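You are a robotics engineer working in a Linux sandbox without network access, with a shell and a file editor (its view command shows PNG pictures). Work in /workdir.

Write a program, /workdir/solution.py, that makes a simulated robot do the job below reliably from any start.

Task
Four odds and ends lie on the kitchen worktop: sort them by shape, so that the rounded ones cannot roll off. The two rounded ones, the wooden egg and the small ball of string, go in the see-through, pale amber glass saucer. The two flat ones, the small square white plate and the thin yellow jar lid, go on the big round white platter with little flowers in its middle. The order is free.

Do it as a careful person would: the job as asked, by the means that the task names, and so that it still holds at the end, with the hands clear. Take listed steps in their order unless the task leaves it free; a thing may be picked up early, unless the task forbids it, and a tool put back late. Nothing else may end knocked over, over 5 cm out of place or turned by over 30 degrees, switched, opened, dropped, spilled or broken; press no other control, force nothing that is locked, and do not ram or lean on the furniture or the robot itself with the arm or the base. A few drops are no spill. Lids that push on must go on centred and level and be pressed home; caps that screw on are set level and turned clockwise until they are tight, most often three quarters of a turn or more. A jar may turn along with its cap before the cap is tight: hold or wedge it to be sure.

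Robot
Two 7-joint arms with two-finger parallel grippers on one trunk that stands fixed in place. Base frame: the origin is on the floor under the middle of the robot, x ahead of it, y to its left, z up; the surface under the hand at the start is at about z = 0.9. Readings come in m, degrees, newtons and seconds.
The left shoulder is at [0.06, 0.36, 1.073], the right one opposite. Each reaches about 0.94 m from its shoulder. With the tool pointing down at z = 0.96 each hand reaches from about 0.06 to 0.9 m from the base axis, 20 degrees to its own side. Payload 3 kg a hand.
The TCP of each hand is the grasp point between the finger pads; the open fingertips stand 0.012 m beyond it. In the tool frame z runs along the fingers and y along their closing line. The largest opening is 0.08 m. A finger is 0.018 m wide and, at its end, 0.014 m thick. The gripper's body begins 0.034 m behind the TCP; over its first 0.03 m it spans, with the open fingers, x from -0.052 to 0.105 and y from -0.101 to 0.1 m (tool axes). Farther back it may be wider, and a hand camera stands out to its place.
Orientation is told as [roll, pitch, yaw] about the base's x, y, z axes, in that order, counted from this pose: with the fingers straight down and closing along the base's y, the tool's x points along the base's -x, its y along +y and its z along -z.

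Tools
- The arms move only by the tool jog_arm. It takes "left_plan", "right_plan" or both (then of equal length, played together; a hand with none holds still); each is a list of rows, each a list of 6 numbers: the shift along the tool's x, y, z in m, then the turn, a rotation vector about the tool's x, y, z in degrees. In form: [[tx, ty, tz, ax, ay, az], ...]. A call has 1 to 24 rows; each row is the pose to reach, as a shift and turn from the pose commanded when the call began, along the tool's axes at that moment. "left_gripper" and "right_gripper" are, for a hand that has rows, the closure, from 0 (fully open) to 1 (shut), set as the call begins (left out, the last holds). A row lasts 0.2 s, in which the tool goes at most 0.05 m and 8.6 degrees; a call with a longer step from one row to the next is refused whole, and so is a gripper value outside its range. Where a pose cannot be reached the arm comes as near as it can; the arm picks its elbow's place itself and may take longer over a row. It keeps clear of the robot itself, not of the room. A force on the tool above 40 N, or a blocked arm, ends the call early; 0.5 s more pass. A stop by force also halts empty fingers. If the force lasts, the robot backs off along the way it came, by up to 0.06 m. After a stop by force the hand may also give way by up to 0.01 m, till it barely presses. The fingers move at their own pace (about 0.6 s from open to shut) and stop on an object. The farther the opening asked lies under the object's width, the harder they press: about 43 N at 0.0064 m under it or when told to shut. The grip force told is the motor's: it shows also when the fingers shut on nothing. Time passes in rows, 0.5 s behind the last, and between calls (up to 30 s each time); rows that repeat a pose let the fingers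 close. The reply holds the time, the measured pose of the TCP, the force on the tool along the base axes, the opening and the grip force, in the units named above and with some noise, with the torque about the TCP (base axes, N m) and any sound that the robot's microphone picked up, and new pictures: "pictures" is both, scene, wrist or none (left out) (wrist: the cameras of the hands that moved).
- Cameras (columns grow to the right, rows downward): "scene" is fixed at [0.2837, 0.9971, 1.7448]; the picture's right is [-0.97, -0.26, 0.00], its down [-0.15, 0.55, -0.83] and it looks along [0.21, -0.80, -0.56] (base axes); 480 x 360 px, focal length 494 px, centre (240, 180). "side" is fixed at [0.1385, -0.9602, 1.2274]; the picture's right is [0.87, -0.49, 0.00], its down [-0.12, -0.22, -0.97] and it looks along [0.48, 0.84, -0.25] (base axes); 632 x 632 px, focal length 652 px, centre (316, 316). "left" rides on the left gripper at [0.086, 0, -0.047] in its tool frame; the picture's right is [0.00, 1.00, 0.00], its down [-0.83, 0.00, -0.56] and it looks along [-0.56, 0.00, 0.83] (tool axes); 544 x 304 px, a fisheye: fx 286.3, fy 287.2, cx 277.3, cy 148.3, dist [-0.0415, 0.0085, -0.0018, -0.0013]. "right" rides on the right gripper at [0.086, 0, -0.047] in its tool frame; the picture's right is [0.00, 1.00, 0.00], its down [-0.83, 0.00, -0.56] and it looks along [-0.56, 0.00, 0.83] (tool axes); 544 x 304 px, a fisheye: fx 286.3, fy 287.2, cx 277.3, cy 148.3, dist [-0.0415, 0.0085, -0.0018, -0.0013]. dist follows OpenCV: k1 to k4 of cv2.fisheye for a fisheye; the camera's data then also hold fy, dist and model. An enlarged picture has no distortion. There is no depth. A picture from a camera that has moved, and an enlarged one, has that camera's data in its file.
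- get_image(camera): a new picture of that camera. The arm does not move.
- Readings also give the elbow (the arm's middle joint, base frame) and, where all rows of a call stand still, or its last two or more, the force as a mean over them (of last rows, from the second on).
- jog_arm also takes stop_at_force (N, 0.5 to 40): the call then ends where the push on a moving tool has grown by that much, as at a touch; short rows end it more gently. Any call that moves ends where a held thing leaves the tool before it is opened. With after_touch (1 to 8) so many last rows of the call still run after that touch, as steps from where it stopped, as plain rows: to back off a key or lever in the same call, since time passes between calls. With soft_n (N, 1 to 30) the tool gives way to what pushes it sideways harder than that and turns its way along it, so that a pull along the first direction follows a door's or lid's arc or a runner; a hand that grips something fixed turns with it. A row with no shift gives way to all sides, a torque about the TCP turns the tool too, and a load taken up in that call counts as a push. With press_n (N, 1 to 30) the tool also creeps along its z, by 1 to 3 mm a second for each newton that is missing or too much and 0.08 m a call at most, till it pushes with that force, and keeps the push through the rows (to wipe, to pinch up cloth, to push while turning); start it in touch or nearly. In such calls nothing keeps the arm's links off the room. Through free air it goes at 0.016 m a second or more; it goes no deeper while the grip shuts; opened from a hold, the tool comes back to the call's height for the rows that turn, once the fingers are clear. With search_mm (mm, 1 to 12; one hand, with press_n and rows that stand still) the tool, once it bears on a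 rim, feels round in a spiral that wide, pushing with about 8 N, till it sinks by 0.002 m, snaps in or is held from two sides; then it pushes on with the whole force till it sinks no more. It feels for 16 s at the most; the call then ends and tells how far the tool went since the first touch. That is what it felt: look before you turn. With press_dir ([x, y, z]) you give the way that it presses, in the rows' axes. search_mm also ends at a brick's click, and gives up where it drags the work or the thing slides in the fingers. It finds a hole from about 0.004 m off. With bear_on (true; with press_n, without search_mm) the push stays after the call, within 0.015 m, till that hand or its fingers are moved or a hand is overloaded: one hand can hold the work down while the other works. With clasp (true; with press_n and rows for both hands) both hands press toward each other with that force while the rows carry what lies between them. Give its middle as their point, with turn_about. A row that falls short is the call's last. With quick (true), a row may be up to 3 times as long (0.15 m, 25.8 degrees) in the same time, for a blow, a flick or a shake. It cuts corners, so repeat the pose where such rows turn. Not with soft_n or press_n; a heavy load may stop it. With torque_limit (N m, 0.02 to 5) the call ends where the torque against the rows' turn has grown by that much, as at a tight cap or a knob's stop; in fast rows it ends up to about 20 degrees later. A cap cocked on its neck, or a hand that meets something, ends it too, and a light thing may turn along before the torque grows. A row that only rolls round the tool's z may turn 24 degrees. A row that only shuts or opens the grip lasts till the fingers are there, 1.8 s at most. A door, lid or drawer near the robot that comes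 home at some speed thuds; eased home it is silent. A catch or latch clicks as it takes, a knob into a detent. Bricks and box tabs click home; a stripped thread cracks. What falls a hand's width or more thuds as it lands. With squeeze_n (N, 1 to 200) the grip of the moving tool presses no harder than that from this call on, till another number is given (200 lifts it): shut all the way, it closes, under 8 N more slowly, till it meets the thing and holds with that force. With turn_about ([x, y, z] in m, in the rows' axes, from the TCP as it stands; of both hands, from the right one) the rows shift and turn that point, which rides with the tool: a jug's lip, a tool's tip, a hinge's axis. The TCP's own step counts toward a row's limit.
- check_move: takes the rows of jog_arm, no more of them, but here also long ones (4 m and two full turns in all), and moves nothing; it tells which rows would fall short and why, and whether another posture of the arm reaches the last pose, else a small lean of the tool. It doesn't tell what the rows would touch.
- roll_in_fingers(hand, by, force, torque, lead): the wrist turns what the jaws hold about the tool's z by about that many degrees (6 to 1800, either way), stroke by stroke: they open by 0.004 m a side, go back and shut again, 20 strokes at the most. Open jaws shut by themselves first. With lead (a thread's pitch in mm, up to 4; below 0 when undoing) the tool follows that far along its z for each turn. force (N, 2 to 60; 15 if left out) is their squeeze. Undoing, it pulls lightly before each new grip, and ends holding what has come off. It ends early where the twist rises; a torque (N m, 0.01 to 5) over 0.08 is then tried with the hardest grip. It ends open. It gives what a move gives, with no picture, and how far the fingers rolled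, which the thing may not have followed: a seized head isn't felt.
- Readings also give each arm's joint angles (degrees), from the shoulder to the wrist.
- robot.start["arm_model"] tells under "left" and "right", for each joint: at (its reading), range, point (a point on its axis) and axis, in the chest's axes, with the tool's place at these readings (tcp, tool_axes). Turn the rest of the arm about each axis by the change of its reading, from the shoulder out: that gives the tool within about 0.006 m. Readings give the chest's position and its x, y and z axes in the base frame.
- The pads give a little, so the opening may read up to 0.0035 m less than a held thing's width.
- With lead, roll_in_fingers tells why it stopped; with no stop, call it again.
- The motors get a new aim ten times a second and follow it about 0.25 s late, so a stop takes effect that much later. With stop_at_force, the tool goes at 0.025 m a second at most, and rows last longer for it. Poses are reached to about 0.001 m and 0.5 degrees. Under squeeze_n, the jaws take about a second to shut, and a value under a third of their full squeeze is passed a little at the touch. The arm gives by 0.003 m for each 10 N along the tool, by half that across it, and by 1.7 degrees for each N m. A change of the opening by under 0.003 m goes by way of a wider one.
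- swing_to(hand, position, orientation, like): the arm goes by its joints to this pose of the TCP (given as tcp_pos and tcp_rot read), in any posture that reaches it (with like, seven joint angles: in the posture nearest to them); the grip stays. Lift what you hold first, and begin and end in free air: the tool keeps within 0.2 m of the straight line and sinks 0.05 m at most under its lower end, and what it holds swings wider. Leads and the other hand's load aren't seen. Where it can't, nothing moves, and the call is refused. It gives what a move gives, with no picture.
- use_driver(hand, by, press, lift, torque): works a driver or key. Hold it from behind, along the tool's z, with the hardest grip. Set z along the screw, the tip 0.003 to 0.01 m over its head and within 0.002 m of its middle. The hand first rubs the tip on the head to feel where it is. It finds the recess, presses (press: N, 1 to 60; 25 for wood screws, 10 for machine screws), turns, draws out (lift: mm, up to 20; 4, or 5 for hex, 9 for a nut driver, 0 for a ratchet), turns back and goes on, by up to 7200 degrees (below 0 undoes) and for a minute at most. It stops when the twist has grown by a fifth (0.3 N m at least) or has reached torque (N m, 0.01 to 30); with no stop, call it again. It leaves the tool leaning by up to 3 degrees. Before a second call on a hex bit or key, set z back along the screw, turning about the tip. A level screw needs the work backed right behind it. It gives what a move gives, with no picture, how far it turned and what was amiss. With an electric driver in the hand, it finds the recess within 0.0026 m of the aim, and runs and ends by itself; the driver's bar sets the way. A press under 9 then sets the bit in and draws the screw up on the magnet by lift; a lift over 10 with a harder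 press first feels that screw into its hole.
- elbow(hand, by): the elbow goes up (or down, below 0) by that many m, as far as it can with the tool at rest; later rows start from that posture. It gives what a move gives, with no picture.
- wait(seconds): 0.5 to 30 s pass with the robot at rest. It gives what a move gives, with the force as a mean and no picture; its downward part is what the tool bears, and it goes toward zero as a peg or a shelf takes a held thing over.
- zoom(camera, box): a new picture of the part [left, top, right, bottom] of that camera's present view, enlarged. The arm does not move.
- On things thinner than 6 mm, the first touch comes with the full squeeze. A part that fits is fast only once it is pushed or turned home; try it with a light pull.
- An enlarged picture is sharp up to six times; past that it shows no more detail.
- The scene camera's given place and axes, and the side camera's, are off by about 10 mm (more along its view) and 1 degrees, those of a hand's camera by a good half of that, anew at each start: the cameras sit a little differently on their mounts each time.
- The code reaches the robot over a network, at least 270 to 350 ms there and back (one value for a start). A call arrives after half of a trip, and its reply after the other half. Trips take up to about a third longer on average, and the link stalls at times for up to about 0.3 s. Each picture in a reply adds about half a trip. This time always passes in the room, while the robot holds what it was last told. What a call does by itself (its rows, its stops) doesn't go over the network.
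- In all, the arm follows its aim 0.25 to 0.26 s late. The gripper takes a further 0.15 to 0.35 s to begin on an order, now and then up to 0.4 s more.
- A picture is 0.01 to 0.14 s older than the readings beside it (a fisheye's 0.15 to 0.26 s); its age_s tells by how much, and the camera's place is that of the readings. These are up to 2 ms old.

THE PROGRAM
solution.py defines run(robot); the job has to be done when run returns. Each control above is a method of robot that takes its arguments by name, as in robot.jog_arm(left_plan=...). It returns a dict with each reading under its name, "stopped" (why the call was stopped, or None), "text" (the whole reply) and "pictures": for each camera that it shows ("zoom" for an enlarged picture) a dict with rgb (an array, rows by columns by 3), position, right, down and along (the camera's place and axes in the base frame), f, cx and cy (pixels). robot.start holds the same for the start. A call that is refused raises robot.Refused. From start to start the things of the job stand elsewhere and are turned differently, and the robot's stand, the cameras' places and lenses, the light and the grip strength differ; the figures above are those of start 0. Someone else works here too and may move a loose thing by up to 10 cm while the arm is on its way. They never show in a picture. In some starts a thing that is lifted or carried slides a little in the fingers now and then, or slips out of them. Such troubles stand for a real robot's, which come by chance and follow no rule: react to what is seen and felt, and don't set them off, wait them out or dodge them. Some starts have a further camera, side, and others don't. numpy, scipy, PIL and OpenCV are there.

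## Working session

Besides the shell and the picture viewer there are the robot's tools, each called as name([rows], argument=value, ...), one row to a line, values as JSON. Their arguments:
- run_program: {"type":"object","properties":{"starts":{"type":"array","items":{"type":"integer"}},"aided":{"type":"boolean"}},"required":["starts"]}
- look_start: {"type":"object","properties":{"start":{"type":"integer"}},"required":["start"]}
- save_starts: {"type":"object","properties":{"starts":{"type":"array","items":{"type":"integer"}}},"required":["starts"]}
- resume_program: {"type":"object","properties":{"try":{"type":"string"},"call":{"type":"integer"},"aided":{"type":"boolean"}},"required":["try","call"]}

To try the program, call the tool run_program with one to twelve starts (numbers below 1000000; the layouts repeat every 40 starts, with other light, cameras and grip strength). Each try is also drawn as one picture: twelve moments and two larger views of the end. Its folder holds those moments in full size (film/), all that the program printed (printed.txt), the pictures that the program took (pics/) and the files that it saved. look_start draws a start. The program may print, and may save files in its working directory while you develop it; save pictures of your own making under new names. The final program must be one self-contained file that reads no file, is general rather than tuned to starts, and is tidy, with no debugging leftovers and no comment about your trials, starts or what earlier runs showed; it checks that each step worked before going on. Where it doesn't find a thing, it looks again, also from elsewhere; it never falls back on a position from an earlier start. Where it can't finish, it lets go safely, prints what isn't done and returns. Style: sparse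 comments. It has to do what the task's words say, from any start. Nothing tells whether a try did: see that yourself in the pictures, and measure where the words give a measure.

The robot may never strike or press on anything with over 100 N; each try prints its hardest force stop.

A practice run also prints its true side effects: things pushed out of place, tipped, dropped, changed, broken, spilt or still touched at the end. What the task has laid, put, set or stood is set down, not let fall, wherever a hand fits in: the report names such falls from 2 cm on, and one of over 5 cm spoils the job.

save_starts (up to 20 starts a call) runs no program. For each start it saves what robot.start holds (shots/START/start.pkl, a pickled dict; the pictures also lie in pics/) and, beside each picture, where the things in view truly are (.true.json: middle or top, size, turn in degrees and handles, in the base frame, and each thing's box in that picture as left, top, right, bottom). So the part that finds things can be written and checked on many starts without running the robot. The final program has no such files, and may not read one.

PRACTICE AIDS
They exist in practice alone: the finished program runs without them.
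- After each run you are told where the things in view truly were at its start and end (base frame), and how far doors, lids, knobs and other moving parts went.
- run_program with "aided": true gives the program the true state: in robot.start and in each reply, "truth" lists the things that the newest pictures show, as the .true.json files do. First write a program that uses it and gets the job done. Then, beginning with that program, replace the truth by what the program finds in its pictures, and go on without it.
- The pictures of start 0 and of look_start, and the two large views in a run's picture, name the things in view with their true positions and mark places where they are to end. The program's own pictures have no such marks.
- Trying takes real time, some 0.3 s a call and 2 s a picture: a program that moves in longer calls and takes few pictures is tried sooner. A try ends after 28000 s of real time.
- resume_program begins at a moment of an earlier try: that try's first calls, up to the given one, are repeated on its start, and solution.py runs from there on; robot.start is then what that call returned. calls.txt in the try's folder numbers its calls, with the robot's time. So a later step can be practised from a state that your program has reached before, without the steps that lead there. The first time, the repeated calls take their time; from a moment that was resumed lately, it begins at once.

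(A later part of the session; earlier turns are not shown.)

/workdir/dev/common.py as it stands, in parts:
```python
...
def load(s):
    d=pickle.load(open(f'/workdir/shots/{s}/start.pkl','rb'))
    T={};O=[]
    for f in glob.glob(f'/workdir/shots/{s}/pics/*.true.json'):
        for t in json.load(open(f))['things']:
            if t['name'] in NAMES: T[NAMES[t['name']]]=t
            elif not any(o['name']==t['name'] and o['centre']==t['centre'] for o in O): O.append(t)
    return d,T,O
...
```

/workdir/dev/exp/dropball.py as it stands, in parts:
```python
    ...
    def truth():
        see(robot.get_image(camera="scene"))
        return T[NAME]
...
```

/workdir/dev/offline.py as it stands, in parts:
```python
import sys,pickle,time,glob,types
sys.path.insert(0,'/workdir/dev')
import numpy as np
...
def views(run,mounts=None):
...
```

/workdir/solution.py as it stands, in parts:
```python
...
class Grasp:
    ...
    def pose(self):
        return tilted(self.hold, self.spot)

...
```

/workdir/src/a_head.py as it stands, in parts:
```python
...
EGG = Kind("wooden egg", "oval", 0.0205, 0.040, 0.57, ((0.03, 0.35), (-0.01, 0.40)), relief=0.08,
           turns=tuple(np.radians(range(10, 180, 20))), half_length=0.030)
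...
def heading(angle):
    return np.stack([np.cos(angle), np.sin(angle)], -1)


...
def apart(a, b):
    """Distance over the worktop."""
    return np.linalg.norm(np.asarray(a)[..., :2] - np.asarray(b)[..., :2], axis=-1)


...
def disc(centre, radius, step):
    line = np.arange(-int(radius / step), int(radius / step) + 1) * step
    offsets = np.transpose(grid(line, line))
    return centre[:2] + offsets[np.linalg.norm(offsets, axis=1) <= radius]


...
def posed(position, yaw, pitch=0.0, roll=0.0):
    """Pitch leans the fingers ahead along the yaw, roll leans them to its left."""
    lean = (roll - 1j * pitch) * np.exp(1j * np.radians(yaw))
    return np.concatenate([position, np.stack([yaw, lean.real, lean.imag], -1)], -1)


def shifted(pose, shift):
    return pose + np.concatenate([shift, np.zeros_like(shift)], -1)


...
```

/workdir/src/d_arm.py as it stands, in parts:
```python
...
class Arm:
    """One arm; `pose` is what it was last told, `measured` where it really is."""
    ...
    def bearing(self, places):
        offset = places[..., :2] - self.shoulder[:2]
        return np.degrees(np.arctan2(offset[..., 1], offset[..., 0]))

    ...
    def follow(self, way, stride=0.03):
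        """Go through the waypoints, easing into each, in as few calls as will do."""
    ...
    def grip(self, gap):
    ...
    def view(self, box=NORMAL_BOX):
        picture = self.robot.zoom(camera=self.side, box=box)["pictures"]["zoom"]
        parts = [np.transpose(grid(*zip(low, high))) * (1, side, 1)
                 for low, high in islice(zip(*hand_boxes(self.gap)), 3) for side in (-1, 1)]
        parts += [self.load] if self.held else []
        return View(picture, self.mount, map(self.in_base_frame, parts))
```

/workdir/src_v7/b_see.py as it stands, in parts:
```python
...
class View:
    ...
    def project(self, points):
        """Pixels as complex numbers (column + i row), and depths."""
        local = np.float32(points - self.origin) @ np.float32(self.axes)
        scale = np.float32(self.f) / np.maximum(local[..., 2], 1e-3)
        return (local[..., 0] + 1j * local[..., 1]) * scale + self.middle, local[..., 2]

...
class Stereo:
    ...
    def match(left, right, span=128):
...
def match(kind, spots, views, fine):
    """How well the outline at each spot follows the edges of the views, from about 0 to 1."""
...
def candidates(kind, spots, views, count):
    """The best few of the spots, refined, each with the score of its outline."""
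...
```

run_program(starts=[109,110,111,113,114,116,118,119], aided=true)

```text
start 109: the program ran to its end; ended at 403 s after 198 calls; force stops 0; side effects: none; picture: runs/026_start109/film.png
truly, at the start (base frame, m): darning egg middle [0.71, -0.232, 0.92], turned 6.0 degrees; amber glass saucer middle [0.633, -0.063, 0.911], turned 180.0 degrees; small ball of kitchen string middle [0.861, -0.202, 0.921], turned 2.0 degrees; pulp tray middle [0.6, -0.21, 0.905], turned -180.0 degrees; floral cake platter middle [0.703, -0.428, 0.911], turned -180.0 degrees; spare jar lid middle [0.651, 0.129, 0.905], turned 69.0 degrees; murex shell middle [0.858, 0.016, 0.963], turned -118.0 degrees; upturned steel saucepan middle [0.52, -0.663, 0.962], turned 156.0 degrees; honey dipper middle [0.869, -0.555, 1.087], turned -140.0 degrees; wicker table mat middle [0.87, 0.035, 0.904], turned -180.0 degrees; pottery dove middle [0.9, -0.62, 1.118], turned -138.0 degrees; dishwasher programme dial middle [0.539, -0.429, 0.782], turned to 0.0 degrees (shut 0.0, open 210.0)
truly, at the end (base frame, m): darning egg middle [0.633, -0.043, 0.925], turned 6.0 degrees; amber glass saucer middle [0.633, -0.063, 0.911], turned 180.0 degrees; small ball of kitchen string middle [0.607, -0.091, 0.926], turned 45.0 degrees; pulp tray middle [0.702, -0.394, 0.911], turned 180.0 degrees; floral cake platter middle [0.703, -0.428, 0.911], turned -180.0 degrees; spare jar lid middle [0.676, -0.493, 0.911], turned 98.0 degrees; cheese cube middle [0.66, 0.44, 0.919], turned 162.0 degrees; upturned steel saucepan middle [0.52, -0.663, 0.962], turned 156.0 degrees; cheese saucer middle [0.64, 0.57, 0.907], turned -90.0 degrees; cheese grater crank middle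 [0.737, 0.555, 1.042], turned to -0.1 degrees (shut 0.0, open 360.0); dishwasher programme dial middle [0.539, -0.429, 0.782], turned to 0.0 degrees (shut 0.0, open 210.0); left tilt-out flap middle [0.266, -0.563, 0.787], turned to -0.0 degrees (shut 0.0, open 40.0); cheese cube middle [0.71, 0.44, 0.919], turned -171.0 degrees; small cheese board middle [0.71, 0.44, 0.904], turned -90.0 degrees
truly, parts that move: dishwasher programme dial turns from 0 (shut) to 210 (open) degrees: 0 at the start, 0 to 0 on the way, 0 at the end; left tilt-out flap turns from 0 (shut) to 40 (open) degrees: -0 at the start, -0 to -0 on the way, -0 at the end; washing machine programme dial turns from 0 (shut) to 210 (open) degrees: -0 at the start, -0 to -0 on the way, -0 at the end; washing machine temperature dial turns from 0 (shut) to 210 (open) degrees: -0 at the start, -0 to -0 on the way, -0 at the end; washing machine spin dial turns from 0 (shut) to 90 (open) degrees: -0 at the start, -0 to -0 on the way, -0 at the end; cheese grater crank turns from 0 (shut) to 360 (open) degrees: -0.1 at the start, -0.1 to -0.1 on the way, -0.1 at the end; washing machine start button slides from 0 (shut) to 4 (open) mm: -0 at the start, -0 to -0 on the way, -0 at the end; dishwasher load dial turns from 0 (shut) to 90 (open) degrees: 0 at the start, 0 to 0 on the way, 0 at the end
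Done: the square plate lies in its place, the platter.
Done: the yellow lid lies in its place, the platter.
Done: the wooden egg lies in its place, the glass saucer.
Done: the ball of string lies in its place, the glass saucer.

start 110: the program ran to its end; ended at 440 s after 221 calls; force stops 0; side effects: none; picture: runs/026_start110/film.png
truly, at the start (base frame, m): darning egg middle [0.693, -0.229, 0.92], turned 5.0 degrees; amber glass saucer middle [0.633, -0.063, 0.911], turned 180.0 degrees; small ball of kitchen string middle [0.84, -0.179, 0.921], turned -106.0 degrees; pulp tray middle [0.6, -0.21, 0.905], turned 180.0 degrees; floral cake platter middle [0.703, -0.428, 0.911], turned 180.0 degrees; spare jar lid middle [0.668, 0.296, 0.905], turned -166.0 degrees; murex shell middle [0.858, 0.015, 0.963], turned -118.0 degrees; cheese cube middle [0.66, 0.44, 0.919], turned 162.0 degrees; cheese cube middle [0.71, 0.44, 0.919], turned -171.0 degrees; small cheese board middle [0.71, 0.44, 0.904], turned -90.0 degrees; cheese cube middle [0.76, 0.44, 0.919], turned 171.0 degrees; wicker table mat middle [0.87, 0.035, 0.904], turned 180.0 degrees; dishwasher programme dial middle [0.539, -0.429, 0.782], turned to 0.0 degrees (shut 0.0, open 210.0); washing machine spin dial middle [0.539, 0.214, 0.774], turned to -0.0 degrees (shut 0.0, open 90.0); washing machine temperature dial middle [0.539, 0.139, 0.774], turned to -0.0 degrees (shut 0.0, open 210.0); cheese grater crank middle [0.737, 0.555, 1.042], turned to -0.1 degrees (shut 0.0, open 360.0)
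truly, at the end (base frame, m): darning egg middle [0.63, -0.053, 0.925], turned 5.0 degrees; amber glass saucer middle [0.633, -0.063, 0.911], turned 180.0 degrees; small ball of kitchen string middle [0.666, -0.079, 0.926], turned -96.0 degrees; pulp tray middle [0.685, -0.387, 0.913], turned -178.0 degrees; floral cake platter middle [0.703, -0.428, 0.911], turned 180.0 degrees; spare jar lid middle [0.678, -0.483, 0.911], turned -135.0 degrees; cheese cube middle [0.66, 0.44, 0.919], turned 162.0 degrees; upturned steel saucepan middle [0.519, -0.663, 0.962], turned 156.0 degrees; cheese saucer middle [0.64, 0.57, 0.907], turned -90.0 degrees; cheese grater crank middle [0.737, 0.555, 1.042], turned to -0.1 degrees (shut 0.0, open 360.0); dishwasher programme dial middle [0.539, -0.429, 0.782], turned to 0.0 degrees (shut 0.0, open 210.0); left tilt-out flap middle [0.265, -0.563, 0.787], turned to -0.0 degrees (shut 0.0, open 40.0); cheese cube middle [0.71, 0.44, 0.919], turned -171.0 degrees; small cheese board middle [0.71, 0.44, 0.904], turned -90.0 degrees
truly, parts that move: dishwasher programme dial turns from 0 (shut) to 210 (open) degrees: 0 at the start, 0 to 0 on the way, 0 at the end; washing machine spin dial turns from 0 (shut) to 90 (open) degrees: -0 at the start, -0 to -0 on the way, -0 at the end; washing machine temperature dial turns from 0 (shut) to 210 (open) degrees: -0 at the start, -0 to -0 on the way, -0 at the end; cheese grater crank turns from 0 (shut) to 360 (open) degrees: -0.1 at the start, -0.1 to -0.1 on the way, -0.1 at the end; washing machine start button slides from 0 (shut) to 4 (open) mm: -0 at the start, -0 to -0 on the way, -0 at the end; left tilt-out flap turns from 0 (shut) to 40 (open) degrees: -0 at the start, -0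 to -0 on the way, -0 at the end; washing machine programme dial turns from 0 (shut) to 210 (open) degrees: -0 at the start, -0 to -0 on the way, -0 at the end; dishwasher load dial turns from 0 (shut) to 90 (open) degrees: 0 at the start, 0 to 0 on the way, 0 at the end
Setback: the right arm did not get through: stopped in row 1 (right hand): the held thing left the tool; the commanded pose is now the measured one.
Setback: the right arm did not get through: stopped in row 17 (right hand): the held thing left the tool; the commanded pose is now the measured one.
Done: the square plate lies in its place, the platter.
Done: the yellow lid lies in its place, the platter.
Done: the wooden egg lies in its place, the glass saucer.
Done: the ball of string lies in its place, the glass saucer.

start 111: the program ran to its end; ended at 406 s after 204 calls; force stops 0; side effects: none; picture: runs/026_start111/film.png
truly, at the start (base frame, m): darning egg middle [0.713, -0.22, 0.92], turned 70.0 degrees; amber glass saucer middle [0.651, -0.048, 0.911], turned -85.0 degrees; small ball of kitchen string middle [0.846, -0.191, 0.921], turned -46.0 degrees; pulp tray middle [0.6, -0.21, 0.905], turned -180.0 degrees; floral cake platter middle [0.703, -0.428, 0.911], turned -180.0 degrees; spare jar lid middle [0.626, 0.307, 0.905], turned 132.0 degrees; murex shell middle [0.858, 0.016, 0.963], turned -118.0 degrees; wicker table mat middle [0.87, 0.035, 0.904], turned -180.0 degrees; cheese cube middle [0.66, 0.44, 0.919], turned 162.0 degrees; cheese cube middle [0.71, 0.44, 0.919], turned -171.0 degrees; cheese cube middle [0.76, 0.44, 0.919], turned 171.0 degrees; small cheese board middle [0.71, 0.44, 0.904], turned -90.0 degrees; washing machine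 temperature dial middle [0.539, 0.139, 0.774], turned to -0.0 degrees (shut 0.0, open 210.0); washing machine spin dial middle [0.539, 0.214, 0.774], turned to -0.0 degrees (shut 0.0, open 90.0); honey dipper middle [0.869, -0.555, 1.087], turned -140.0 degrees; washing machine programme dial middle [0.539, 0.044, 0.772], turned to -0.0 degrees (shut 0.0, open 210.0)
truly, at the end (base frame, m): darning egg middle [0.653, -0.038, 0.925], turned 85.0 degrees; amber glass saucer middle [0.651, -0.048, 0.911], turned -85.0 degrees; small ball of kitchen string middle [0.653, -0.083, 0.926], turned -15.0 degrees; pulp tray middle [0.701, -0.391, 0.911], turned 180.0 degrees; floral cake platter middle [0.703, -0.428, 0.911], turned 180.0 degrees; spare jar lid middle [0.677, -0.483, 0.911], turned 161.0 degrees; cheese cube middle [0.66, 0.44, 0.919], turned 162.0 degrees; upturned steel saucepan middle [0.52, -0.663, 0.962], turned 156.0 degrees; cheese saucer middle [0.64, 0.57, 0.907], turned -90.0 degrees; dishwasher programme dial middle [0.539, -0.429, 0.782], turned to 0.0 degrees (shut 0.0, open 210.0); cheese grater crank middle [0.737, 0.555, 1.042], turned to -0.1 degrees (shut 0.0, open 360.0); left tilt-out flap middle [0.266, -0.563, 0.787], turned to -0.0 degrees (shut 0.0, open 40.0); cheese cube middle [0.71, 0.44, 0.919], turned -171.0 degrees; small cheese board middle [0.71, 0.44, 0.904], turned -90.0 degrees
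truly, parts that move: washing machine temperature dial turns from 0 (shut) to 210 (open) degrees: -0 at the start, -0 to -0 on the way, -0 at the end; washing machine spin dial turns from 0 (shut) to 90 (open) degrees: -0 at the start, -0 to -0 on the way, -0 at the end; washing machine programme dial turns from 0 (shut) to 210 (open) degrees: -0 at the start, -0 to -0 on the way, -0 at the end; cheese grater crank turns from 0 (shut) to 360 (open) degrees: -0.1 at the start, -0.1 to -0.1 on the way, -0.1 at the end; washing machine start button slides from 0 (shut) to 4 (open) mm: -0 at the start, -0 to -0 on the way, -0 at the end; dishwasher programme dial turns from 0 (shut) to 210 (open) degrees: 0 at the start, 0 to 0 on the way, 0 at the end; left tilt-out flap turns from 0 (shut) to 40 (open) degrees: -0 at the start, -0 to -0 on the way, -0 at the end; dishwasher load dial turns from 0 (shut) to 90 (open) degrees: 0 at the start, 0 to 0 on the way, 0 at the end
Done: the square plate lies in its place, the platter.
Done: the yellow lid lies in its place, the platter.
Done: the wooden egg lies in its place, the glass saucer.
Done: the ball of string lies in its place, the glass saucer.

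start 113: the program ran to its end; ended at 479 s after 235 calls; force stops 0; side effects: darning egg tipped; picture: runs/026_start113/film.png
truly, at the start (base frame, m): darning egg middle [0.706, -0.255, 0.92], turned -137.0 degrees; amber glass saucer middle [0.602, -0.025, 0.911], turned 172.0 degrees; small ball of kitchen string middle [0.858, -0.291, 0.921], turned -160.0 degrees; pulp tray middle [0.6, -0.26, 0.905], turned -180.0 degrees; floral cake platter middle [0.703, -0.478, 0.911], turned -180.0 degrees; spare jar lid middle [0.743, 0.15, 0.905], turned 55.0 degrees; dishwasher programme dial middle [0.539, -0.479, 0.782], turned to 0.0 degrees (shut 0.0, open 210.0); upturned steel saucepan middle [0.52, -0.713, 0.962], turned 156.0 degrees; murex shell middle [0.858, -0.034, 0.963], turned -118.0 degrees; dishwasher load dial middle [0.539, -0.199, 0.768], turned to 0.0 degrees (shut 0.0, open 90.0); honey dipper middle [0.869, -0.605, 1.087], turned -140.0 degrees; wicker table mat middle [0.87, -0.015, 0.904], turned -180.0 degrees
truly, at the end (base frame, m): darning egg middle [0.602, -0.016, 0.925], turned -18.0 degrees; amber glass saucer middle [0.602, -0.025, 0.911], turned 172.0 degrees; small ball of kitchen string middle [0.639, -0.04, 0.926], turned 167.0 degrees; pulp tray middle [0.704, -0.438, 0.911], turned -179.0 degrees; floral cake platter middle [0.703, -0.478, 0.911], turned -180.0 degrees; spare jar lid middle [0.699, -0.535, 0.911], turned 95.0 degrees; cheese cube middle [0.66, 0.39, 0.919], turned 162.0 degrees; cheese saucer middle [0.64, 0.52, 0.907], turned -90.0 degrees; cheese grater crank middle [0.737, 0.505, 1.042], turned to -0.1 degrees (shut 0.0, open 360.0); cheese cube middle [0.71, 0.39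, 0.919], turned -171.0 degrees; upturned steel saucepan middle [0.52, -0.713, 0.962], turned 156.0 degrees; dishwasher programme dial middle [0.539, -0.479, 0.782], turned to 0.0 degrees (shut 0.0, open 210.0); small cheese board middle [0.71, 0.39, 0.904], turned -90.0 degrees
truly, parts that move: dishwasher programme dial turns from 0 (shut) to 210 (open) degrees: 0 at the start, 0 to 0 on the way, 0 at the end; dishwasher load dial turns from 0 (shut) to 90 (open) degrees: 0 at the start, 0 to 0 on the way, 0 at the end; washing machine temperature dial turns from 0 (shut) to 210 (open) degrees: -0 at the start, -0 to -0 on the way, -0 at the end; washing machine spin dial turns from 0 (shut) to 90 (open) degrees: -0 at the start, -0 to -0 on the way, -0 at the end; washing machine start button slides from 0 (shut) to 4 (open) mm: -0 at the start, -0 to -0 on the way, -0 at the end; cheese grater crank turns from 0 (shut) to 360 (open) degrees: -0.1 at the start, -0.1 to -0.1 on the way, -0.1 at the end; detergent drawer slides from 0 (shut) to 150 (open) mm: 0 at the start, 0 to 0 on the way, 0 at the end; dishwasher start button slides from 0 (shut) to 4 (open) mm: -0 at the start, -0 to -0 on the way, -0 at the end
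Setback: the square plate is no longer where it was.
Setback: the right arm did not get through: stopped in row 10 (right hand): the held thing left the tool; the commanded pose is now the measured one.
Setback: the right arm did not get through: stopped in row 6 (right hand): the held thing left the tool; the commanded pose is now the measured one.
Done: the square plate lies in its place, the platter.
Done: the yellow lid lies in its place, the platter.
Done: the wooden egg lies in its place, the glass saucer.
Done: the ball of string lies in its place, the glass saucer.

start 114: the program ran to its end; ended at 373 s after 187 calls; force stops 0; side effects: none; picture: runs/026_start114/film.png
truly, at the start (base frame, m): darning egg middle [0.758, -0.276, 0.92], turned 150.0 degrees; amber glass saucer middle [0.683, -0.113, 0.911], turned 180.0 degrees; small ball of kitchen string middle [0.859, -0.264, 0.921], turned 119.0 degrees; pulp tray middle [0.65, -0.26, 0.905], turned -180.0 degrees; floral cake platter middle [0.753, -0.478, 0.911], turned -180.0 degrees; spare jar lid middle [0.623, 0.15, 0.905], turned 94.0 degrees; cheese cube middle [0.71, 0.39, 0.919], turned 162.0 degrees; cheese cube middle [0.76, 0.39, 0.919], turned -171.0 degrees; upturned steel saucepan middle [0.57, -0.713, 0.962], turned 156.0 degrees; small cheese board middle [0.76, 0.39, 0.904], turned -90.0 degrees; murex shell middle [0.908, -0.034, 0.963], turned -118.0 degrees; cheese cube middle [0.81, 0.39, 0.919], turned 171.0 degrees; cheese grater crank middle [0.787, 0.505, 1.042], turned to -0.1 degrees (shut 0.0, open 360.0); washing machine spin dial middle [0.589, 0.164, 0.774], turned to -0.0 degrees (shut 0.0, open 90.0); washing machine temperature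 dial middle [0.589, 0.089, 0.774], turned to -0.0 degrees (shut 0.0, open 210.0); dishwasher programme dial middle [0.589, -0.479, 0.782], turned to 0.0 degrees (shut 0.0, open 210.0)
truly, at the end (base frame, m): darning egg middle [0.697, -0.098, 0.925], turned 135.0 degrees; amber glass saucer middle [0.683, -0.113, 0.911], turned 180.0 degrees; small ball of kitchen string middle [0.65, -0.127, 0.926], turned 138.0 degrees; pulp tray middle [0.754, -0.432, 0.913], turned -180.0 degrees; floral cake platter middle [0.753, -0.478, 0.911], turned 180.0 degrees; spare jar lid middle [0.73, -0.532, 0.911], turned 109.0 degrees; cheese cube middle [0.71, 0.39, 0.919], turned 162.0 degrees; cheese saucer middle [0.69, 0.52, 0.907], turned -90.0 degrees; left tilt-out flap middle [0.316, -0.613, 0.787], turned to -0.0 degrees (shut 0.0, open 40.0)
truly, parts that move: cheese grater crank turns from 0 (shut) to 360 (open) degrees: -0.1 at the start, -0.1 to -0.1 on the way, -0.1 at the end; washing machine spin dial turns from 0 (shut) to 90 (open) degrees: -0 at the start, -0 to -0 on the way, -0 at the end; washing machine temperature dial turns from 0 (shut) to 210 (open) degrees: -0 at the start, -0 to -0 on the way, -0 at the end; dishwasher programme dial turns from 0 (shut) to 210 (open) degrees: 0 at the start, 0 to 0 on the way, 0 at the end; washing machine start button slides from 0 (shut) to 4 (open) mm: -0 at the start, -0 to -0 on the way, -0 at the end; left tilt-out flap turns from 0 (shut) to 40 (open) degrees: -0 at the start, -0 to -0 on the way, -0 at the end; detergent drawer slides from 0 (shut) to 150 (open) mm: 0 at the start, 0 to 0 on the way, 0 at the end; dishwasher load dial turns from 0 (shut) to 90 (open) degrees: 0 at the start, 0 to 0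 on the way, 0 at the end
Done: the square plate lies in its place, the platter.
Done: the yellow lid lies in its place, the platter.
Done: the wooden egg lies in its place, the glass saucer.
Done: the ball of string lies in its place, the glass saucer.

start 116: the program ran to its end; ended at 481 s after 231 calls; force stops 0; side effects: none; picture: runs/026_start116/film.png
truly, at the start (base frame, m): darning egg middle [0.689, -0.22, 0.92], turned 7.0 degrees; amber glass saucer middle [0.616, 0.048, 0.911], turned 23.0 degrees; small ball of kitchen string middle [0.834, -0.145, 0.921], turned -101.0 degrees; pulp tray middle [0.6, -0.21, 0.905], turned 180.0 degrees; floral cake platter middle [0.703, -0.428, 0.911], turned 180.0 degrees; spare jar lid middle [0.59, 0.33, 0.905], turned 137.0 degrees; honey dipper middle [0.868, -0.555, 1.087], turned -140.0 degrees; dishwasher programme dial middle [0.539, -0.429, 0.782], turned to 0.0 degrees (shut 0.0, open 210.0); washing machine temperature dial middle [0.539, 0.139, 0.774], turned to -0.0 degrees (shut 0.0, open 210.0); murex shell middle [0.858, 0.015, 0.963], turned -118.0 degrees; upturned steel saucepan middle [0.519, -0.663, 0.962], turned 156.0 degrees; washing machine spin dial middle [0.539, 0.214, 0.774], turned to -0.0 degrees (shut 0.0, open 90.0); cheese cube middle [0.66, 0.44, 0.919], turned 162.0 degrees; washing machine programme dial middle [0.539, 0.044, 0.772], turned to -0.0 degrees (shut 0.0, open 210.0); kitchen roll middle [0.998, -0.366, 1.082], turned 180.0 degrees; cheese cube middle [0.71, 0.44, 0.919], turned -171.0 degrees
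truly, at the end (base frame, m): darning egg middle [0.623, 0.065, 0.925], turned -23.0 degrees; amber glass saucer middle [0.616, 0.048, 0.911], turned 23.0 degrees; small ball of kitchen string middle [0.593, 0.023, 0.926], turned -131.0 degrees; pulp tray middle [0.701, -0.466, 0.911], turned -180.0 degrees; floral cake platter middle [0.703, -0.428, 0.911], turned 180.0 degrees; spare jar lid middle [0.702, -0.37, 0.911], turned 69.0 degrees; cheese cube middle [0.66, 0.44, 0.919], turned 162.0 degrees; upturned steel saucepan middle [0.519, -0.663, 0.962], turned 156.0 degrees; cheese saucer middle [0.64, 0.57, 0.907], turned -90.0 degrees; dishwasher programme dial middle [0.539, -0.429, 0.782], turned to 0.0 degrees (shut 0.0, open 210.0); cheese grater crank middle [0.737, 0.555, 1.042], turned to -0.1 degrees (shut 0.0, open 360.0); left tilt-out flap middle [0.265, -0.563, 0.787], turned to -0.0 degrees (shut 0.0, open 40.0); cheese cube middle [0.71, 0.44, 0.919], turned -171.0 degrees; small cheese board middle [0.71, 0.44, 0.904], turned -90.0 degrees
truly, parts that move: dishwasher programme dial turns from 0 (shut) to 210 (open) degrees: 0 at the start, 0 to 0 on the way, 0 at the end; washing machine temperature dial turns from 0 (shut) to 210 (open) degrees: -0 at the start, -0 to -0 on the way, -0 at the end; washing machine spin dial turns from 0 (shut) to 90 (open) degrees: -0 at the start, -0 to -0 on the way, -0 at the end; washing machine programme dial turns from 0 (shut) to 210 (open) degrees: -0 at the start, -0 to -0 on the way, -0 at the end; washing machine start button slides from 0 (shut) to 4 (open) mm: -0 at the start, -0 to -0 on the way, -0 at the end; cheese grater crank turns from 0 (shut) to 360 (open) degrees: -0.1 at the start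, -0.1 to -0.1 on the way, -0.1 at the end; left tilt-out flap turns from 0 (shut) to 40 (open) degrees: -0 at the start, -0 to -0 on the way, -0 at the end; dishwasher load dial turns from 0 (shut) to 90 (open) degrees: 0 at the start, 0 to 0 on the way, 0 at the end
Setback: the right arm did not get through: stopped in row 14 (right hand): the held thing left the tool; the commanded pose is now the measured one.
Done: the square plate lies in its place, the platter.
Done: the yellow lid lies in its place, the platter.
Done: the wooden egg lies in its place, the glass saucer.
Done: the ball of string lies in its place, the glass saucer.

start 118: the program ran to its end; ended at 400 s after 200 calls; force stops 0; side effects: none; picture: runs/026_start118/film.png
truly, at the start (base frame, m): darning egg middle [0.718, -0.274, 0.92], turned -7.0 degrees; amber glass saucer middle [0.621, -0.098, 0.911], turned 74.0 degrees; small ball of kitchen string middle [0.78, -0.202, 0.921], turned 65.0 degrees; pulp tray middle [0.6, -0.26, 0.905], turned 180.0 degrees; floral cake platter middle [0.703, -0.478, 0.911], turned 180.0 degrees; spare jar lid middle [0.631, 0.175, 0.905], turned -31.0 degrees; murex shell middle [0.858, -0.035, 0.963], turned -118.0 degrees; dishwasher programme dial middle [0.539, -0.479, 0.782], turned to 0.0 degrees (shut 0.0, open 210.0); upturned steel saucepan middle [0.519, -0.713, 0.962], turned 156.0 degrees; wicker table mat middle [0.87, -0.015, 0.904], turned 180.0 degrees; dishwasher load dial middle [0.539, -0.199, 0.768], turned to 0.0 degrees (shut 0.0, open 90.0); left tilt-out flap middle [0.265, -0.613, 0.787], turned to -0.0 degrees (shut 0.0, open 40.0)
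truly, at the end (base frame, m): darning egg middle [0.628, -0.079, 0.925], turned -22.0 degrees; amber glass saucer middle [0.621, -0.098, 0.911], turned 74.0 degrees; small ball of kitchen string middle [0.595, -0.121, 0.926], turned 71.0 degrees; pulp tray middle [0.702, -0.439, 0.911], turned -180.0 degrees; floral cake platter middle [0.703, -0.478, 0.911], turned 180.0 degrees; spare jar lid middle [0.679, -0.531, 0.911], turned -35.0 degrees; cheese cube middle [0.66, 0.39, 0.919], turned 162.0 degrees; cheese saucer middle [0.64, 0.52, 0.907], turned -90.0 degrees; cheese grater crank middle [0.737, 0.505, 1.042], turned to -0.1 degrees (shut 0.0, open 360.0); cheese cube middle [0.71, 0.39, 0.919], turned -171.0 degrees; upturned steel saucepan middle [0.519, -0.713, 0.962], turned 156.0 degrees; dishwasher programme dial middle [0.539, -0.479, 0.782], turned to 0.0 degrees (shut 0.0, open 210.0); small cheese board middle [0.71, 0.39, 0.904], turned -90.0 degrees
truly, parts that move: dishwasher programme dial turns from 0 (shut) to 210 (open) degrees: 0 at the start, 0 to 0 on the way, 0 at the end; dishwasher load dial turns from 0 (shut) to 90 (open) degrees: 0 at the start, 0 to 0 on the way, 0 at the end; left tilt-out flap turns from 0 (shut) to 40 (open) degrees: -0 at the start, -0 to -0 on the way, -0 at the end; washing machine temperature dial turns from 0 (shut) to 210 (open) degrees: -0 at the start, -0 to -0 on the way, -0 at the end; washing machine spin dial turns from 0 (shut) to 90 (open) degrees: -0 at the start, -0 to -0 on the way, -0 at the end; washing machine start button slides from 0 (shut) to 4 (open) mm: -0 at the start, -0 to -0 on the way, -0 at the end; cheese grater crank turns from 0 (shut) to 360 (open) degrees: -0.1 at the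 start, -0.1 to -0.1 on the way, -0.1 at the end; detergent drawer slides from 0 (shut) to 150 (open) mm: 0 at the start, 0 to 0 on the way, 0 at the end
Setback: the yellow lid is no longer where it was.
Setback: the right arm did not get through: stopped in row 6 (right hand): the held thing left the tool; the commanded pose is now the measured one.
Done: the square plate lies in its place, the platter.
Done: the yellow lid lies in its place, the platter.
Done: the wooden egg lies in its place, the glass saucer.
Done: the ball of string lies in its place, the glass saucer.

start 119: the program ran to its end; ended at 374 s after 181 calls; force stops 0; side effects: none; picture: runs/026_start119/film.png
truly, at the start (base frame, m): darning egg middle [0.767, -0.23, 0.92], turned -24.0 degrees; amber glass saucer middle [0.652, -0.016, 0.911], turned -98.0 degrees; small ball of kitchen string middle [0.854, -0.171, 0.921], turned 140.0 degrees; pulp tray middle [0.6, -0.21, 0.905], turned -180.0 degrees; floral cake platter middle [0.703, -0.428, 0.911], turned -180.0 degrees; spare jar lid middle [0.615, 0.191, 0.905], turned 125.0 degrees; honey dipper middle [0.869, -0.555, 1.087], turned -140.0 degrees; upturned steel saucepan middle [0.52, -0.663, 0.962], turned 156.0 degrees; washing machine temperature dial middle [0.539, 0.139, 0.774], turned to -0.0 degrees (shut 0.0, open 210.0); washing machine programme dial middle [0.539, 0.044, 0.772], turned to -0.0 degrees (shut 0.0, open 210.0); murex shell middle [0.858, 0.016, 0.963], turned -118.0 degrees; pottery dove middle [0.9, -0.62, 1.118], turned -138.0 degrees; dishwasher programme dial middle [0.539, -0.429, 0.782], turned to 0.0 degrees (shut 0.0, open 210.0); washing machine spin dial middle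 [0.539, 0.214, 0.774], turned to -0.0 degrees (shut 0.0, open 90.0)
truly, at the end (base frame, m): darning egg middle [0.66, 0.002, 0.925], turned -24.0 degrees; amber glass saucer middle [0.652, -0.016, 0.911], turned -98.0 degrees; small ball of kitchen string middle [0.627, -0.041, 0.926], turned 124.0 degrees; pulp tray middle [0.702, -0.467, 0.911], turned -180.0 degrees; floral cake platter middle [0.703, -0.428, 0.911], turned 180.0 degrees; spare jar lid middle [0.703, -0.369, 0.911], turned 170.0 degrees; cheese cube middle [0.66, 0.44, 0.919], turned 162.0 degrees; upturned steel saucepan middle [0.52, -0.663, 0.962], turned 156.0 degrees; cheese saucer middle [0.64, 0.57, 0.907], turned -90.0 degrees; dishwasher programme dial middle [0.539, -0.429, 0.782], turned to 0.0 degrees (shut 0.0, open 210.0); cheese grater crank middle [0.737, 0.555, 1.042], turned to -0.1 degrees (shut 0.0, open 360.0); left tilt-out flap middle [0.266, -0.563, 0.787], turned to -0.0 degrees (shut 0.0, open 40.0); cheese cube middle [0.71, 0.44, 0.919], turned -171.0 degrees; small cheese board middle [0.71, 0.44, 0.904], turned -90.0 degrees
truly, parts that move: washing machine temperature dial turns from 0 (shut) to 210 (open) degrees: -0 at the start, -0 to -0 on the way, -0 at the end; washing machine programme dial turns from 0 (shut) to 210 (open) degrees: -0 at the start, -0 to -0 on the way, -0 at the end; dishwasher programme dial turns from 0 (shut) to 210 (open) degrees: 0 at the start, 0 to 0 on the way, 0 at the end; washing machine spin dial turns from 0 (shut) to 90 (open) degrees: -0 at the start, -0 to -0 on the way, -0 at the end; washing machine start button slides from 0 (shut) to 4 (open) mm: -0 at the start, -0 to -0 on the way, -0 at the end; left tilt-out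 flap turns from 0 (shut) to 40 (open) degrees: -0 at the start, -0 to -0 on the way, -0 at the end; cheese grater crank turns from 0 (shut) to 360 (open) degrees: -0.1 at the start, -0.1 to -0.1 on the way, -0.1 at the end; dishwasher load dial turns from 0 (shut) to 90 (open) degrees: 0 at the start, 0 to 0 on the way, 0 at the end
Done: the square plate lies in its place, the platter.
Done: the yellow lid lies in its place, the platter.
Done: the wooden egg lies in its place, the glass saucer.
Done: the ball of string lies in its place, the glass saucer.
```

```bash
cd /workdir && python3 dev/t_slip.py 026 | cut -c1-200; python3 dev/t_roll.py | grep ^026; for d in runs/018* runs/019* runs/020*; do echo == $d; cat $d/printed.txt | head -40; done
```

```text
026_start109 F 30.7 plate dz+2.1 g3.8 | lid dz-0.9 g76.0 | egg dz+0.2 g40.7 | ball dz+0.1 g38.6
026_start110 F 24.0 plate SLIP(z47) g4.3 | plate SLIP(z47) g4.1 | lid dz+0.0 g76.9 | lid dz+4.4 g76.3 | egg dz+0.0 g41.2 | ball dz+2.1 g39.0>38.3
026_start111 F 30.2 plate dz+0.2 g3.8 | lid dz+0.2 g76.2 | lid dz-0.3 g76.7 | egg dz-0.1 g59.2 | ball dz-0.2 g38.8
026_start113 F 27.4 plate dz-0.2 g3.9 | lid dz+0.0 g76.5 | lid SLIP(z16) g76.5>11.2 | egg SLIP(z46) g41.4 | egg dz+0.0 g42.2 | ball dz+1.8 g38.6
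026_start114 F 29.9 plate dz+0.1 g3.9 | lid dz+0.3 g76.6 | egg dz+1.2 g41.2 | ball dz+10.7 g38.5>37.7
026_start116 F 19.6 plate SLIP(z45) g4.1 | plate dz-0.6 g4.2 | lid dz-0.2 g76.7 | lid dz+0.4 g76.8 | egg dz-0.1 g41.5 | ball dz+0.3 g39.0
026_start118 F 22.1 plate dz+0.3 g4.1 | lid dz-0.1 g76.8 | egg dz-0.3 g41.4 | ball SLIP(z46) g38.3 | ball dz-0.3 g38.7
026_start119 F 19.9 plate dz+0.8 g4.1 | lid dz-0.2 g76.4 | egg dz+0.0 g41.5 | ball dz-0.2 g38.8
026_start113 yaw -45 from [0.7065, -0.2552] slip at [0.7064, -0.2547, 0.961] row 6 g [61, 41, 0] | before -137.0 0 after ([0.747, -0.241, 0.92], -4.0, 127) d [41. 14.] saucer d 252
== runs/018_start20
h34 L r40 g41 tilt 0>0 out -6 side -0
h34 L r50 g41 tilt 0>53 out -16 side -19
h34 L r60 g42 tilt 53>58 out -22 side 9
h34 L r70 g42 tilt 58>90 out -45 side -17
h34 L r78 g40 tilt 90>90 out -30 side 0
h34 L r86 g40 tilt 90>90 out 81 side 45
h34 L r94 g40 tilt 90>53 out 9 side 18
h34 L r102 g43 tilt 53>53 out 133 side -18
lost [0.768 0.124 0.92 ]
== runs/019_start17
h46 r40 g39 tilt 0>92 out -35 side 14 z 0.925
Traceback (most recent call last):
  File "solution.py", line 927, in run
    arm.follow([posed(c + [0, 0, 0.1], yaw)])
    ~~~~~~~~~~^^^^^^^^^^^^^^^^^^^^^^^^^^^^^^^
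  File "solution.py", line 856, in follow
    self.jog(np.array(batch + batch[-1:])[:24])
    ~~~~~~~~^^^^^^^^^^^^^^^^^^^^^^^^^^^^^^^^^^^
  File "solution.py", line 842, in jog
    raise Setback(f"the {self.side} arm did not get through: {stopped or 'it fell short'}")
<run_path>.Setback: the right arm did not get through: it fell short
== runs/020_start17
Traceback (most recent call last):
  File "solution.py", line 900, in run
    arm.follow([posed(c + [0, 0, 0.1], yaw)])
    ~~~~~~~~~~^^^^^^^^^^^^^^^^^^^^^^^^^^^^^^^
  File "solution.py", line 856, in follow
    self.jog(np.array(batch + batch[-1:])[:24])
    ~~~~~~~~^^^^^^^^^^^^^^^^^^^^^^^^^^^^^^^^^^^
  File "solution.py", line 842, in jog
    raise Setback(f"the {self.side} arm did not get through: {stopped or 'it fell short'}")
<run_path>.Setback: the right arm did not get through: it fell short
```

```bash
cd /workdir && cat > dev/t_eggs.py <<'EOF'
import sys; sys.path.insert(0,'/workdir/dev')
from offline import *
tiles=[]
for run in sys.argv[1:]:
    L,V,M=views(run); row=[]
    for v,l in zip(V,L['views']):
        t=v.truth.get('darning egg')
        if not t or v.f<200: continue
        v.mount.shift,v.mount.turn=l['shift'],l['turn']
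        p,d=v.project(np.array([t['centre']])); p=p[0]; d=d[0]
        if d<0.02 or np.linalg.norm(v.origin-t['centre'])>0.215 or not(30<p.real<510 and 30<p.imag<510): continue
        h=int(0.042*v.f/d)
        c=cv2.getRectSubPix(v.rgb,(2*h,2*h),(float(p.real),float(p.imag)))
        c=cv2.resize(c,(200,200),interpolation=cv2.INTER_CUBIC)[...,::-1].copy()
        cv2.putText(c,f"{v.id} t{t['tilt']} y{t['yaw']:.0f}",(2,14),0,0.5,(0,0,255),1); row.append(c)
    row=row[:14]; row+= [np.zeros((200,200,3),np.uint8)]*(14-len(row))
    tiles+= [np.hstack(row[:7]),np.hstack(row[7:])]
cv2.imwrite('/workdir/view/eggs.png',np.vstack(tiles))
EOF
python3 dev/t_eggs.py 024_start103 026_start113
```

```text
(no output)
```

View /workdir/view/eggs.png

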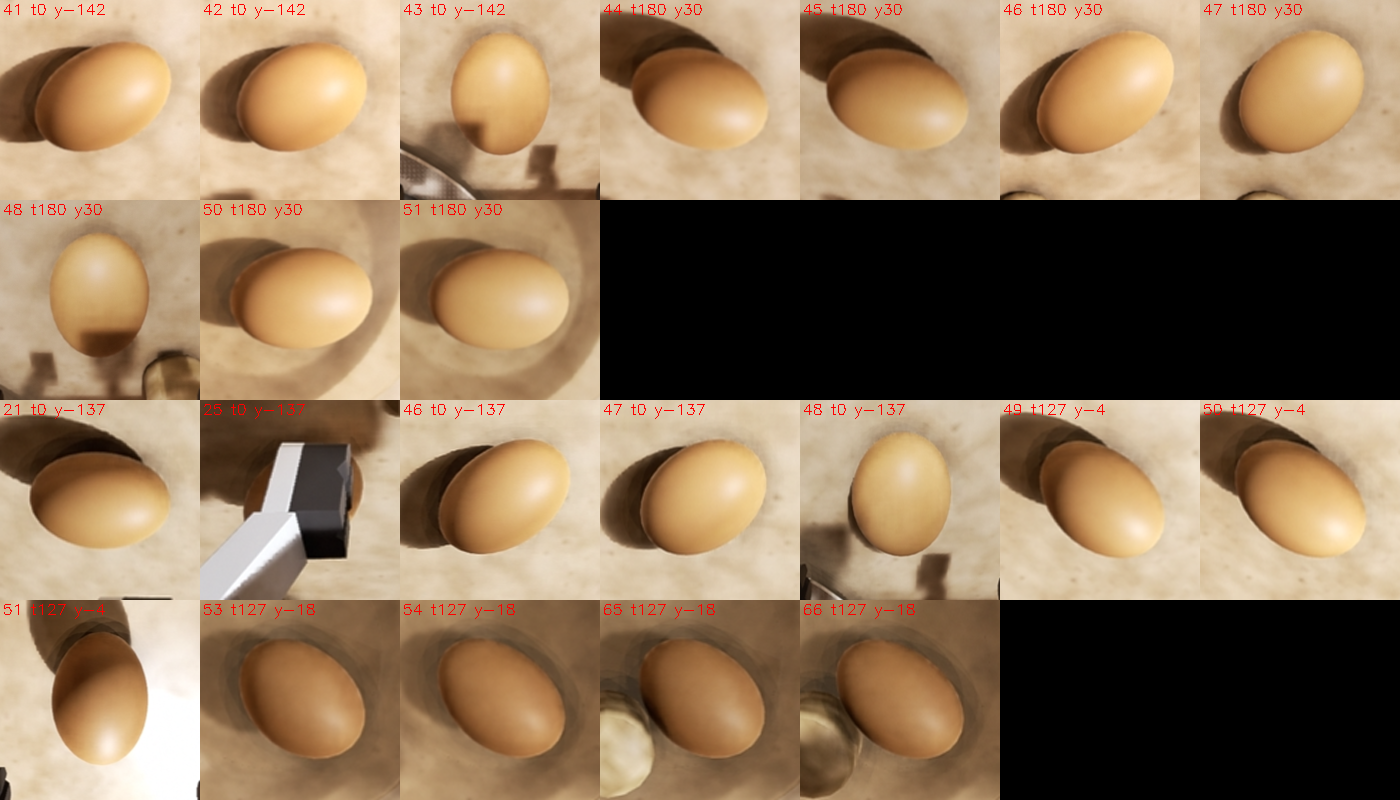

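```bash
cd /workdir && cat > dev/t_land.py <<'EOF'
import pickle,glob,re,ast,sys,numpy as np
N={'egg':'darning egg','ball':'small ball of kitchen string','plate':'pulp tray','lid':'spare jar lid'}
for f in sorted(glob.glob('runs/*/trace.txt')):
    L=open(f).read().split('\n'); run=f.split('/')[1]; log=None
    if run[:3] in('021','022'): continue
    for i,l in enumerate(L):
        if l.startswith('pick'):
            kind=re.search(r'(plate|lid|egg|ball)',l).group(1)
            rows=[]
            for j in range(i+1,len(L)):
                m=L[j]
                g=re.match(r'   #(\d+) t([\d.]+) \w n(\d+) (\[.*?\]) (\[.*?\]) gap ([\d.-]+) ([\d.-]+)',m)
                if g: rows.append((int(g.group(1)),np.array(ast.literal_eval(g.group(4))),ast.literal_eval(g.group(5)),int(g.group(3)),m,float(g.group(2))))
                if m.startswith(('inspect','transfer')): break
            k=[n for n,r in enumerate(rows) if 'left the tool' in r[4]]
            gi=[n for n,r in enumerate(rows) if "'gripper': 1.0" in r[4]]
            if not k or not gi: continue
            log=log or pickle.load(open(f'runs/{run}/log.pkl','rb'))
            r,p,g=rows[k[0]],rows[k[0]-1],rows[gi[0]]
            bef=[v['truth'].get(N[kind]) for v in log['views'] if v['call']<=g[0]][-1]
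            if not bef: continue
            aft=[v['truth'].get(N[kind]) for v in log['views'] if v['call']>r[0]]
            aft=next((a for a in aft if a['centre']!=bef['centre'] and np.linalg.norm(np.subtract(a['centre'],bef['centre']))<0.9 and a['centre'][2]<0.93),bef)
            off=complex(*(np.array(bef['centre'][:2])-g[1][:2]))*np.exp(1j*np.radians(r[2][2]-g[2][2]))
            move=complex(*(r[1]-p[1])[:2]); u=move/abs(move) if abs(move)>0.004 else 1
            d=(complex(*aft['centre'][:2])-off-complex(*r[1][:2]))/u
            row=int(re.search(r'row (\d+)',r[4]).group(1))
            print(f"{run:13} {kind:5} call+{k[0]-gi[0]} row {row:2}/{r[3]:2} moved {abs(move)*1000:3.0f} dz {(r[1][2]-p[1][2])*1000:3.0f} dyaw {r[2][2]-p[2][2]:4.0f} landed along {d.real*1000:4.0f} side {d.imag*1000:4.0f} tilt {aft['tilt']}")
EOF
python3 dev/t_land.py
```

```text
009_start11   plate call+2 row 10/16 moved 111 dz   2 dyaw    0 landed along  -17 side   -2 tilt 19
009_start11   lid   call+3 row  2/ 3 moved   0 dz   0 dyaw    0 landed along    2 side    4 tilt 0
010_start37   ball  call+1 row  6/ 6 moved   1 dz  46 dyaw    0 landed along    5 side    3 tilt 0
011_start53   plate call+2 row 18/19 moved 196 dz   1 dyaw    0 landed along  -13 side   -3 tilt 5
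011_start53   egg   call+2 row 11/16 moved 149 dz   1 dyaw   -0 landed along  -81 side   50 tilt 53
012_start41   egg   call+1 row  6/ 6 moved   1 dz  46 dyaw    0 landed along  -50 side  148 tilt 0
012_start42   lid   call+1 row  6/ 6 moved   2 dz  46 dyaw    0 landed along   -0 side   -2 tilt 0
012_start45   egg   call+2 row 11/15 moved 145 dz   2 dyaw   -0 landed along -160 side   67 tilt 90
012_start45   egg   call+1 row  6/ 6 moved   2 dz  48 dyaw    0 landed along   13 side   16 tilt 127
012_start45   egg   call+2 row 14/15 moved 187 dz   2 dyaw    0 landed along    5 side  -22 tilt 90
012_start49   egg   call+1 row  6/ 6 moved   1 dz  46 dyaw   -0 landed along    1 side    1 tilt 0
014_start41   plate call+2 row 16/16 moved 221 dz   1 dyaw   45 landed along    2 side   -6 tilt 0
014_start41   egg   call+2 row 10/12 moved 128 dz   0 dyaw    0 landed along  -98 side   -1 tilt 53
014_start45   lid   call+3 row 11/21 moved 128 dz   1 dyaw  -10 landed along  -16 side    3 tilt 0
014_start45   egg   call+1 row  6/ 6 moved   0 dz  45 dyaw    0 landed along    1 side    4 tilt 0
014_start53   lid   call+3 row  9/18 moved   0 dz -34 dyaw    0 landed along    1 side    1 tilt 0
014_start72   ball  call+1 row  7/ 7 moved  31 dz  42 dyaw    0 landed along  -23 side   10 tilt 0
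023_start87   plate call+2 row  9/19 moved  89 dz   0 dyaw    0 landed along    3 side   -1 tilt 13
023_start94   plate call+2 row  7/20 moved  52 dz   1 dyaw    0 landed along    4 side   -5 tilt 11
023_start98   plate call+2 row  1/ 3 moved   0 dz  -0 dyaw    0 landed along   -1 side  -12 tilt 0
024_start103  egg   call+2 row  1/17 moved   0 dz  -0 dyaw    0 landed along   51 side   30 tilt 180
026_start110  plate call+2 row  1/ 3 moved   0 dz  -0 dyaw    0 landed along    2 side   -9 tilt 0
026_start110  plate call+2 row 17/21 moved 193 dz   2 dyaw    0 landed along   -4 side   -1 tilt 2
026_start113  lid   call+4 row 10/17 moved   1 dz -29 dyaw    0 landed along   -5 side    0 tilt 0
026_start113  egg   call+1 row  6/ 6 moved   1 dz  46 dyaw    0 landed along   41 side   14 tilt 127
026_start116  plate call+2 row 14/23 moved 148 dz  -1 dyaw   -0 landed along  -45 side   -3 tilt 17
026_start118  ball  call+1 row  6/ 6 moved   1 dz  46 dyaw    0 landed along   -1 side    1 tilt 0
```

```bash
cd /workdir && cat src/a_head.py src/b_see.py src/c_room.py src/d_arm.py > solution.py && cat >> solution.py <<'EOF'

NAME="darning egg"
def run(robot):
    global SQUEEZE
    arm = Arm(robot, "right")
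    T = {}
    def see(r):
        for t in r.get("truth") or []: T[t["name"]] = t
    see(robot.start)
    def truth():
        see(robot.get_image(camera="right"))
        return T[NAME]
    def near_yaw(a, period):
        b = arm.bearing(np.array(T[NAME]["centre"])) + 30
        return (a - b + period / 2) % period - period / 2 + b
    home=np.array([0.72,-0.225])
    for height, force in [(0.046,10),(0.046,10),(0.046,10),(0.046,10),(0.046,10),(0.046,10),(0.036,10),(0.036,10),(0.036,10),(0.036,10),(0.036,10),(0.036,10)]:
        SQUEEZE=force
        t = T[NAME]; c = np.array(t["centre"])
        if c[2] < 0.88 or apart(c, arm.shoulder) > 0.80: print("lost", c); return
        arm.follow([posed(np.r_[arm.pose[:2], max(1.0,arm.pose[2])], arm.pose[3]), posed(c + [0, 0, 0.06], near_yaw(arm.pose[3], 360))])
        arm.grip(0.062)
        rests = np.array([[*(c[:2] + d), c[2] - 0.02, a, 0, 0] for d in disc(np.zeros(2), 0.012, 0.003) for a in EGG.turns])
        spot, score = candidates(EGG, rests, [arm.view()], 1)[0]
        yaw = near_yaw(np.degrees(spot[3]), 180)
        arm.follow([posed(c + [0, 0, 0.06], yaw), posed(c - [0, 0, 0.0045], yaw)], stride=0.015)
        arm.grip(0); gap = arm.gap; F=arm.reading['right_grasp_force']
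        try:
            arm.follow([posed(np.r_[c[:2], 0.9155+height], yaw), posed(np.r_[home, 0.9155+height], yaw)], stride=0.016)
        except Setback as e:
            robot.wait(seconds=2); before=t['tilt']; t=truth(); print("slip",before,t['tilt'],t['centre'],arm.pose); continue
        at = arm.pose[:2].copy(); g2=arm.gap
        arm.reading = robot.jog_arm(right_plan=[[0] * 6] * 14, right_gripper=0.0, pictures="none")
        arm.follow([shifted(arm.pose, np.array([0, 0, 0.06]))])
        before = t["tilt"]; t = truth()
        d = np.array(t["centre"][:2]) - at; u = heading(np.radians(yaw))
        print(f"h{height*1000:.0f} F{F} g{gap*1000:.1f}>{g2*1000:.1f} tilt {before}>{t['tilt']} along {d@u*1000:.0f} side {(u[0]*d[1]-u[1]*d[0])*1000:.0f}")
EOF
```

```text
(no output)
```

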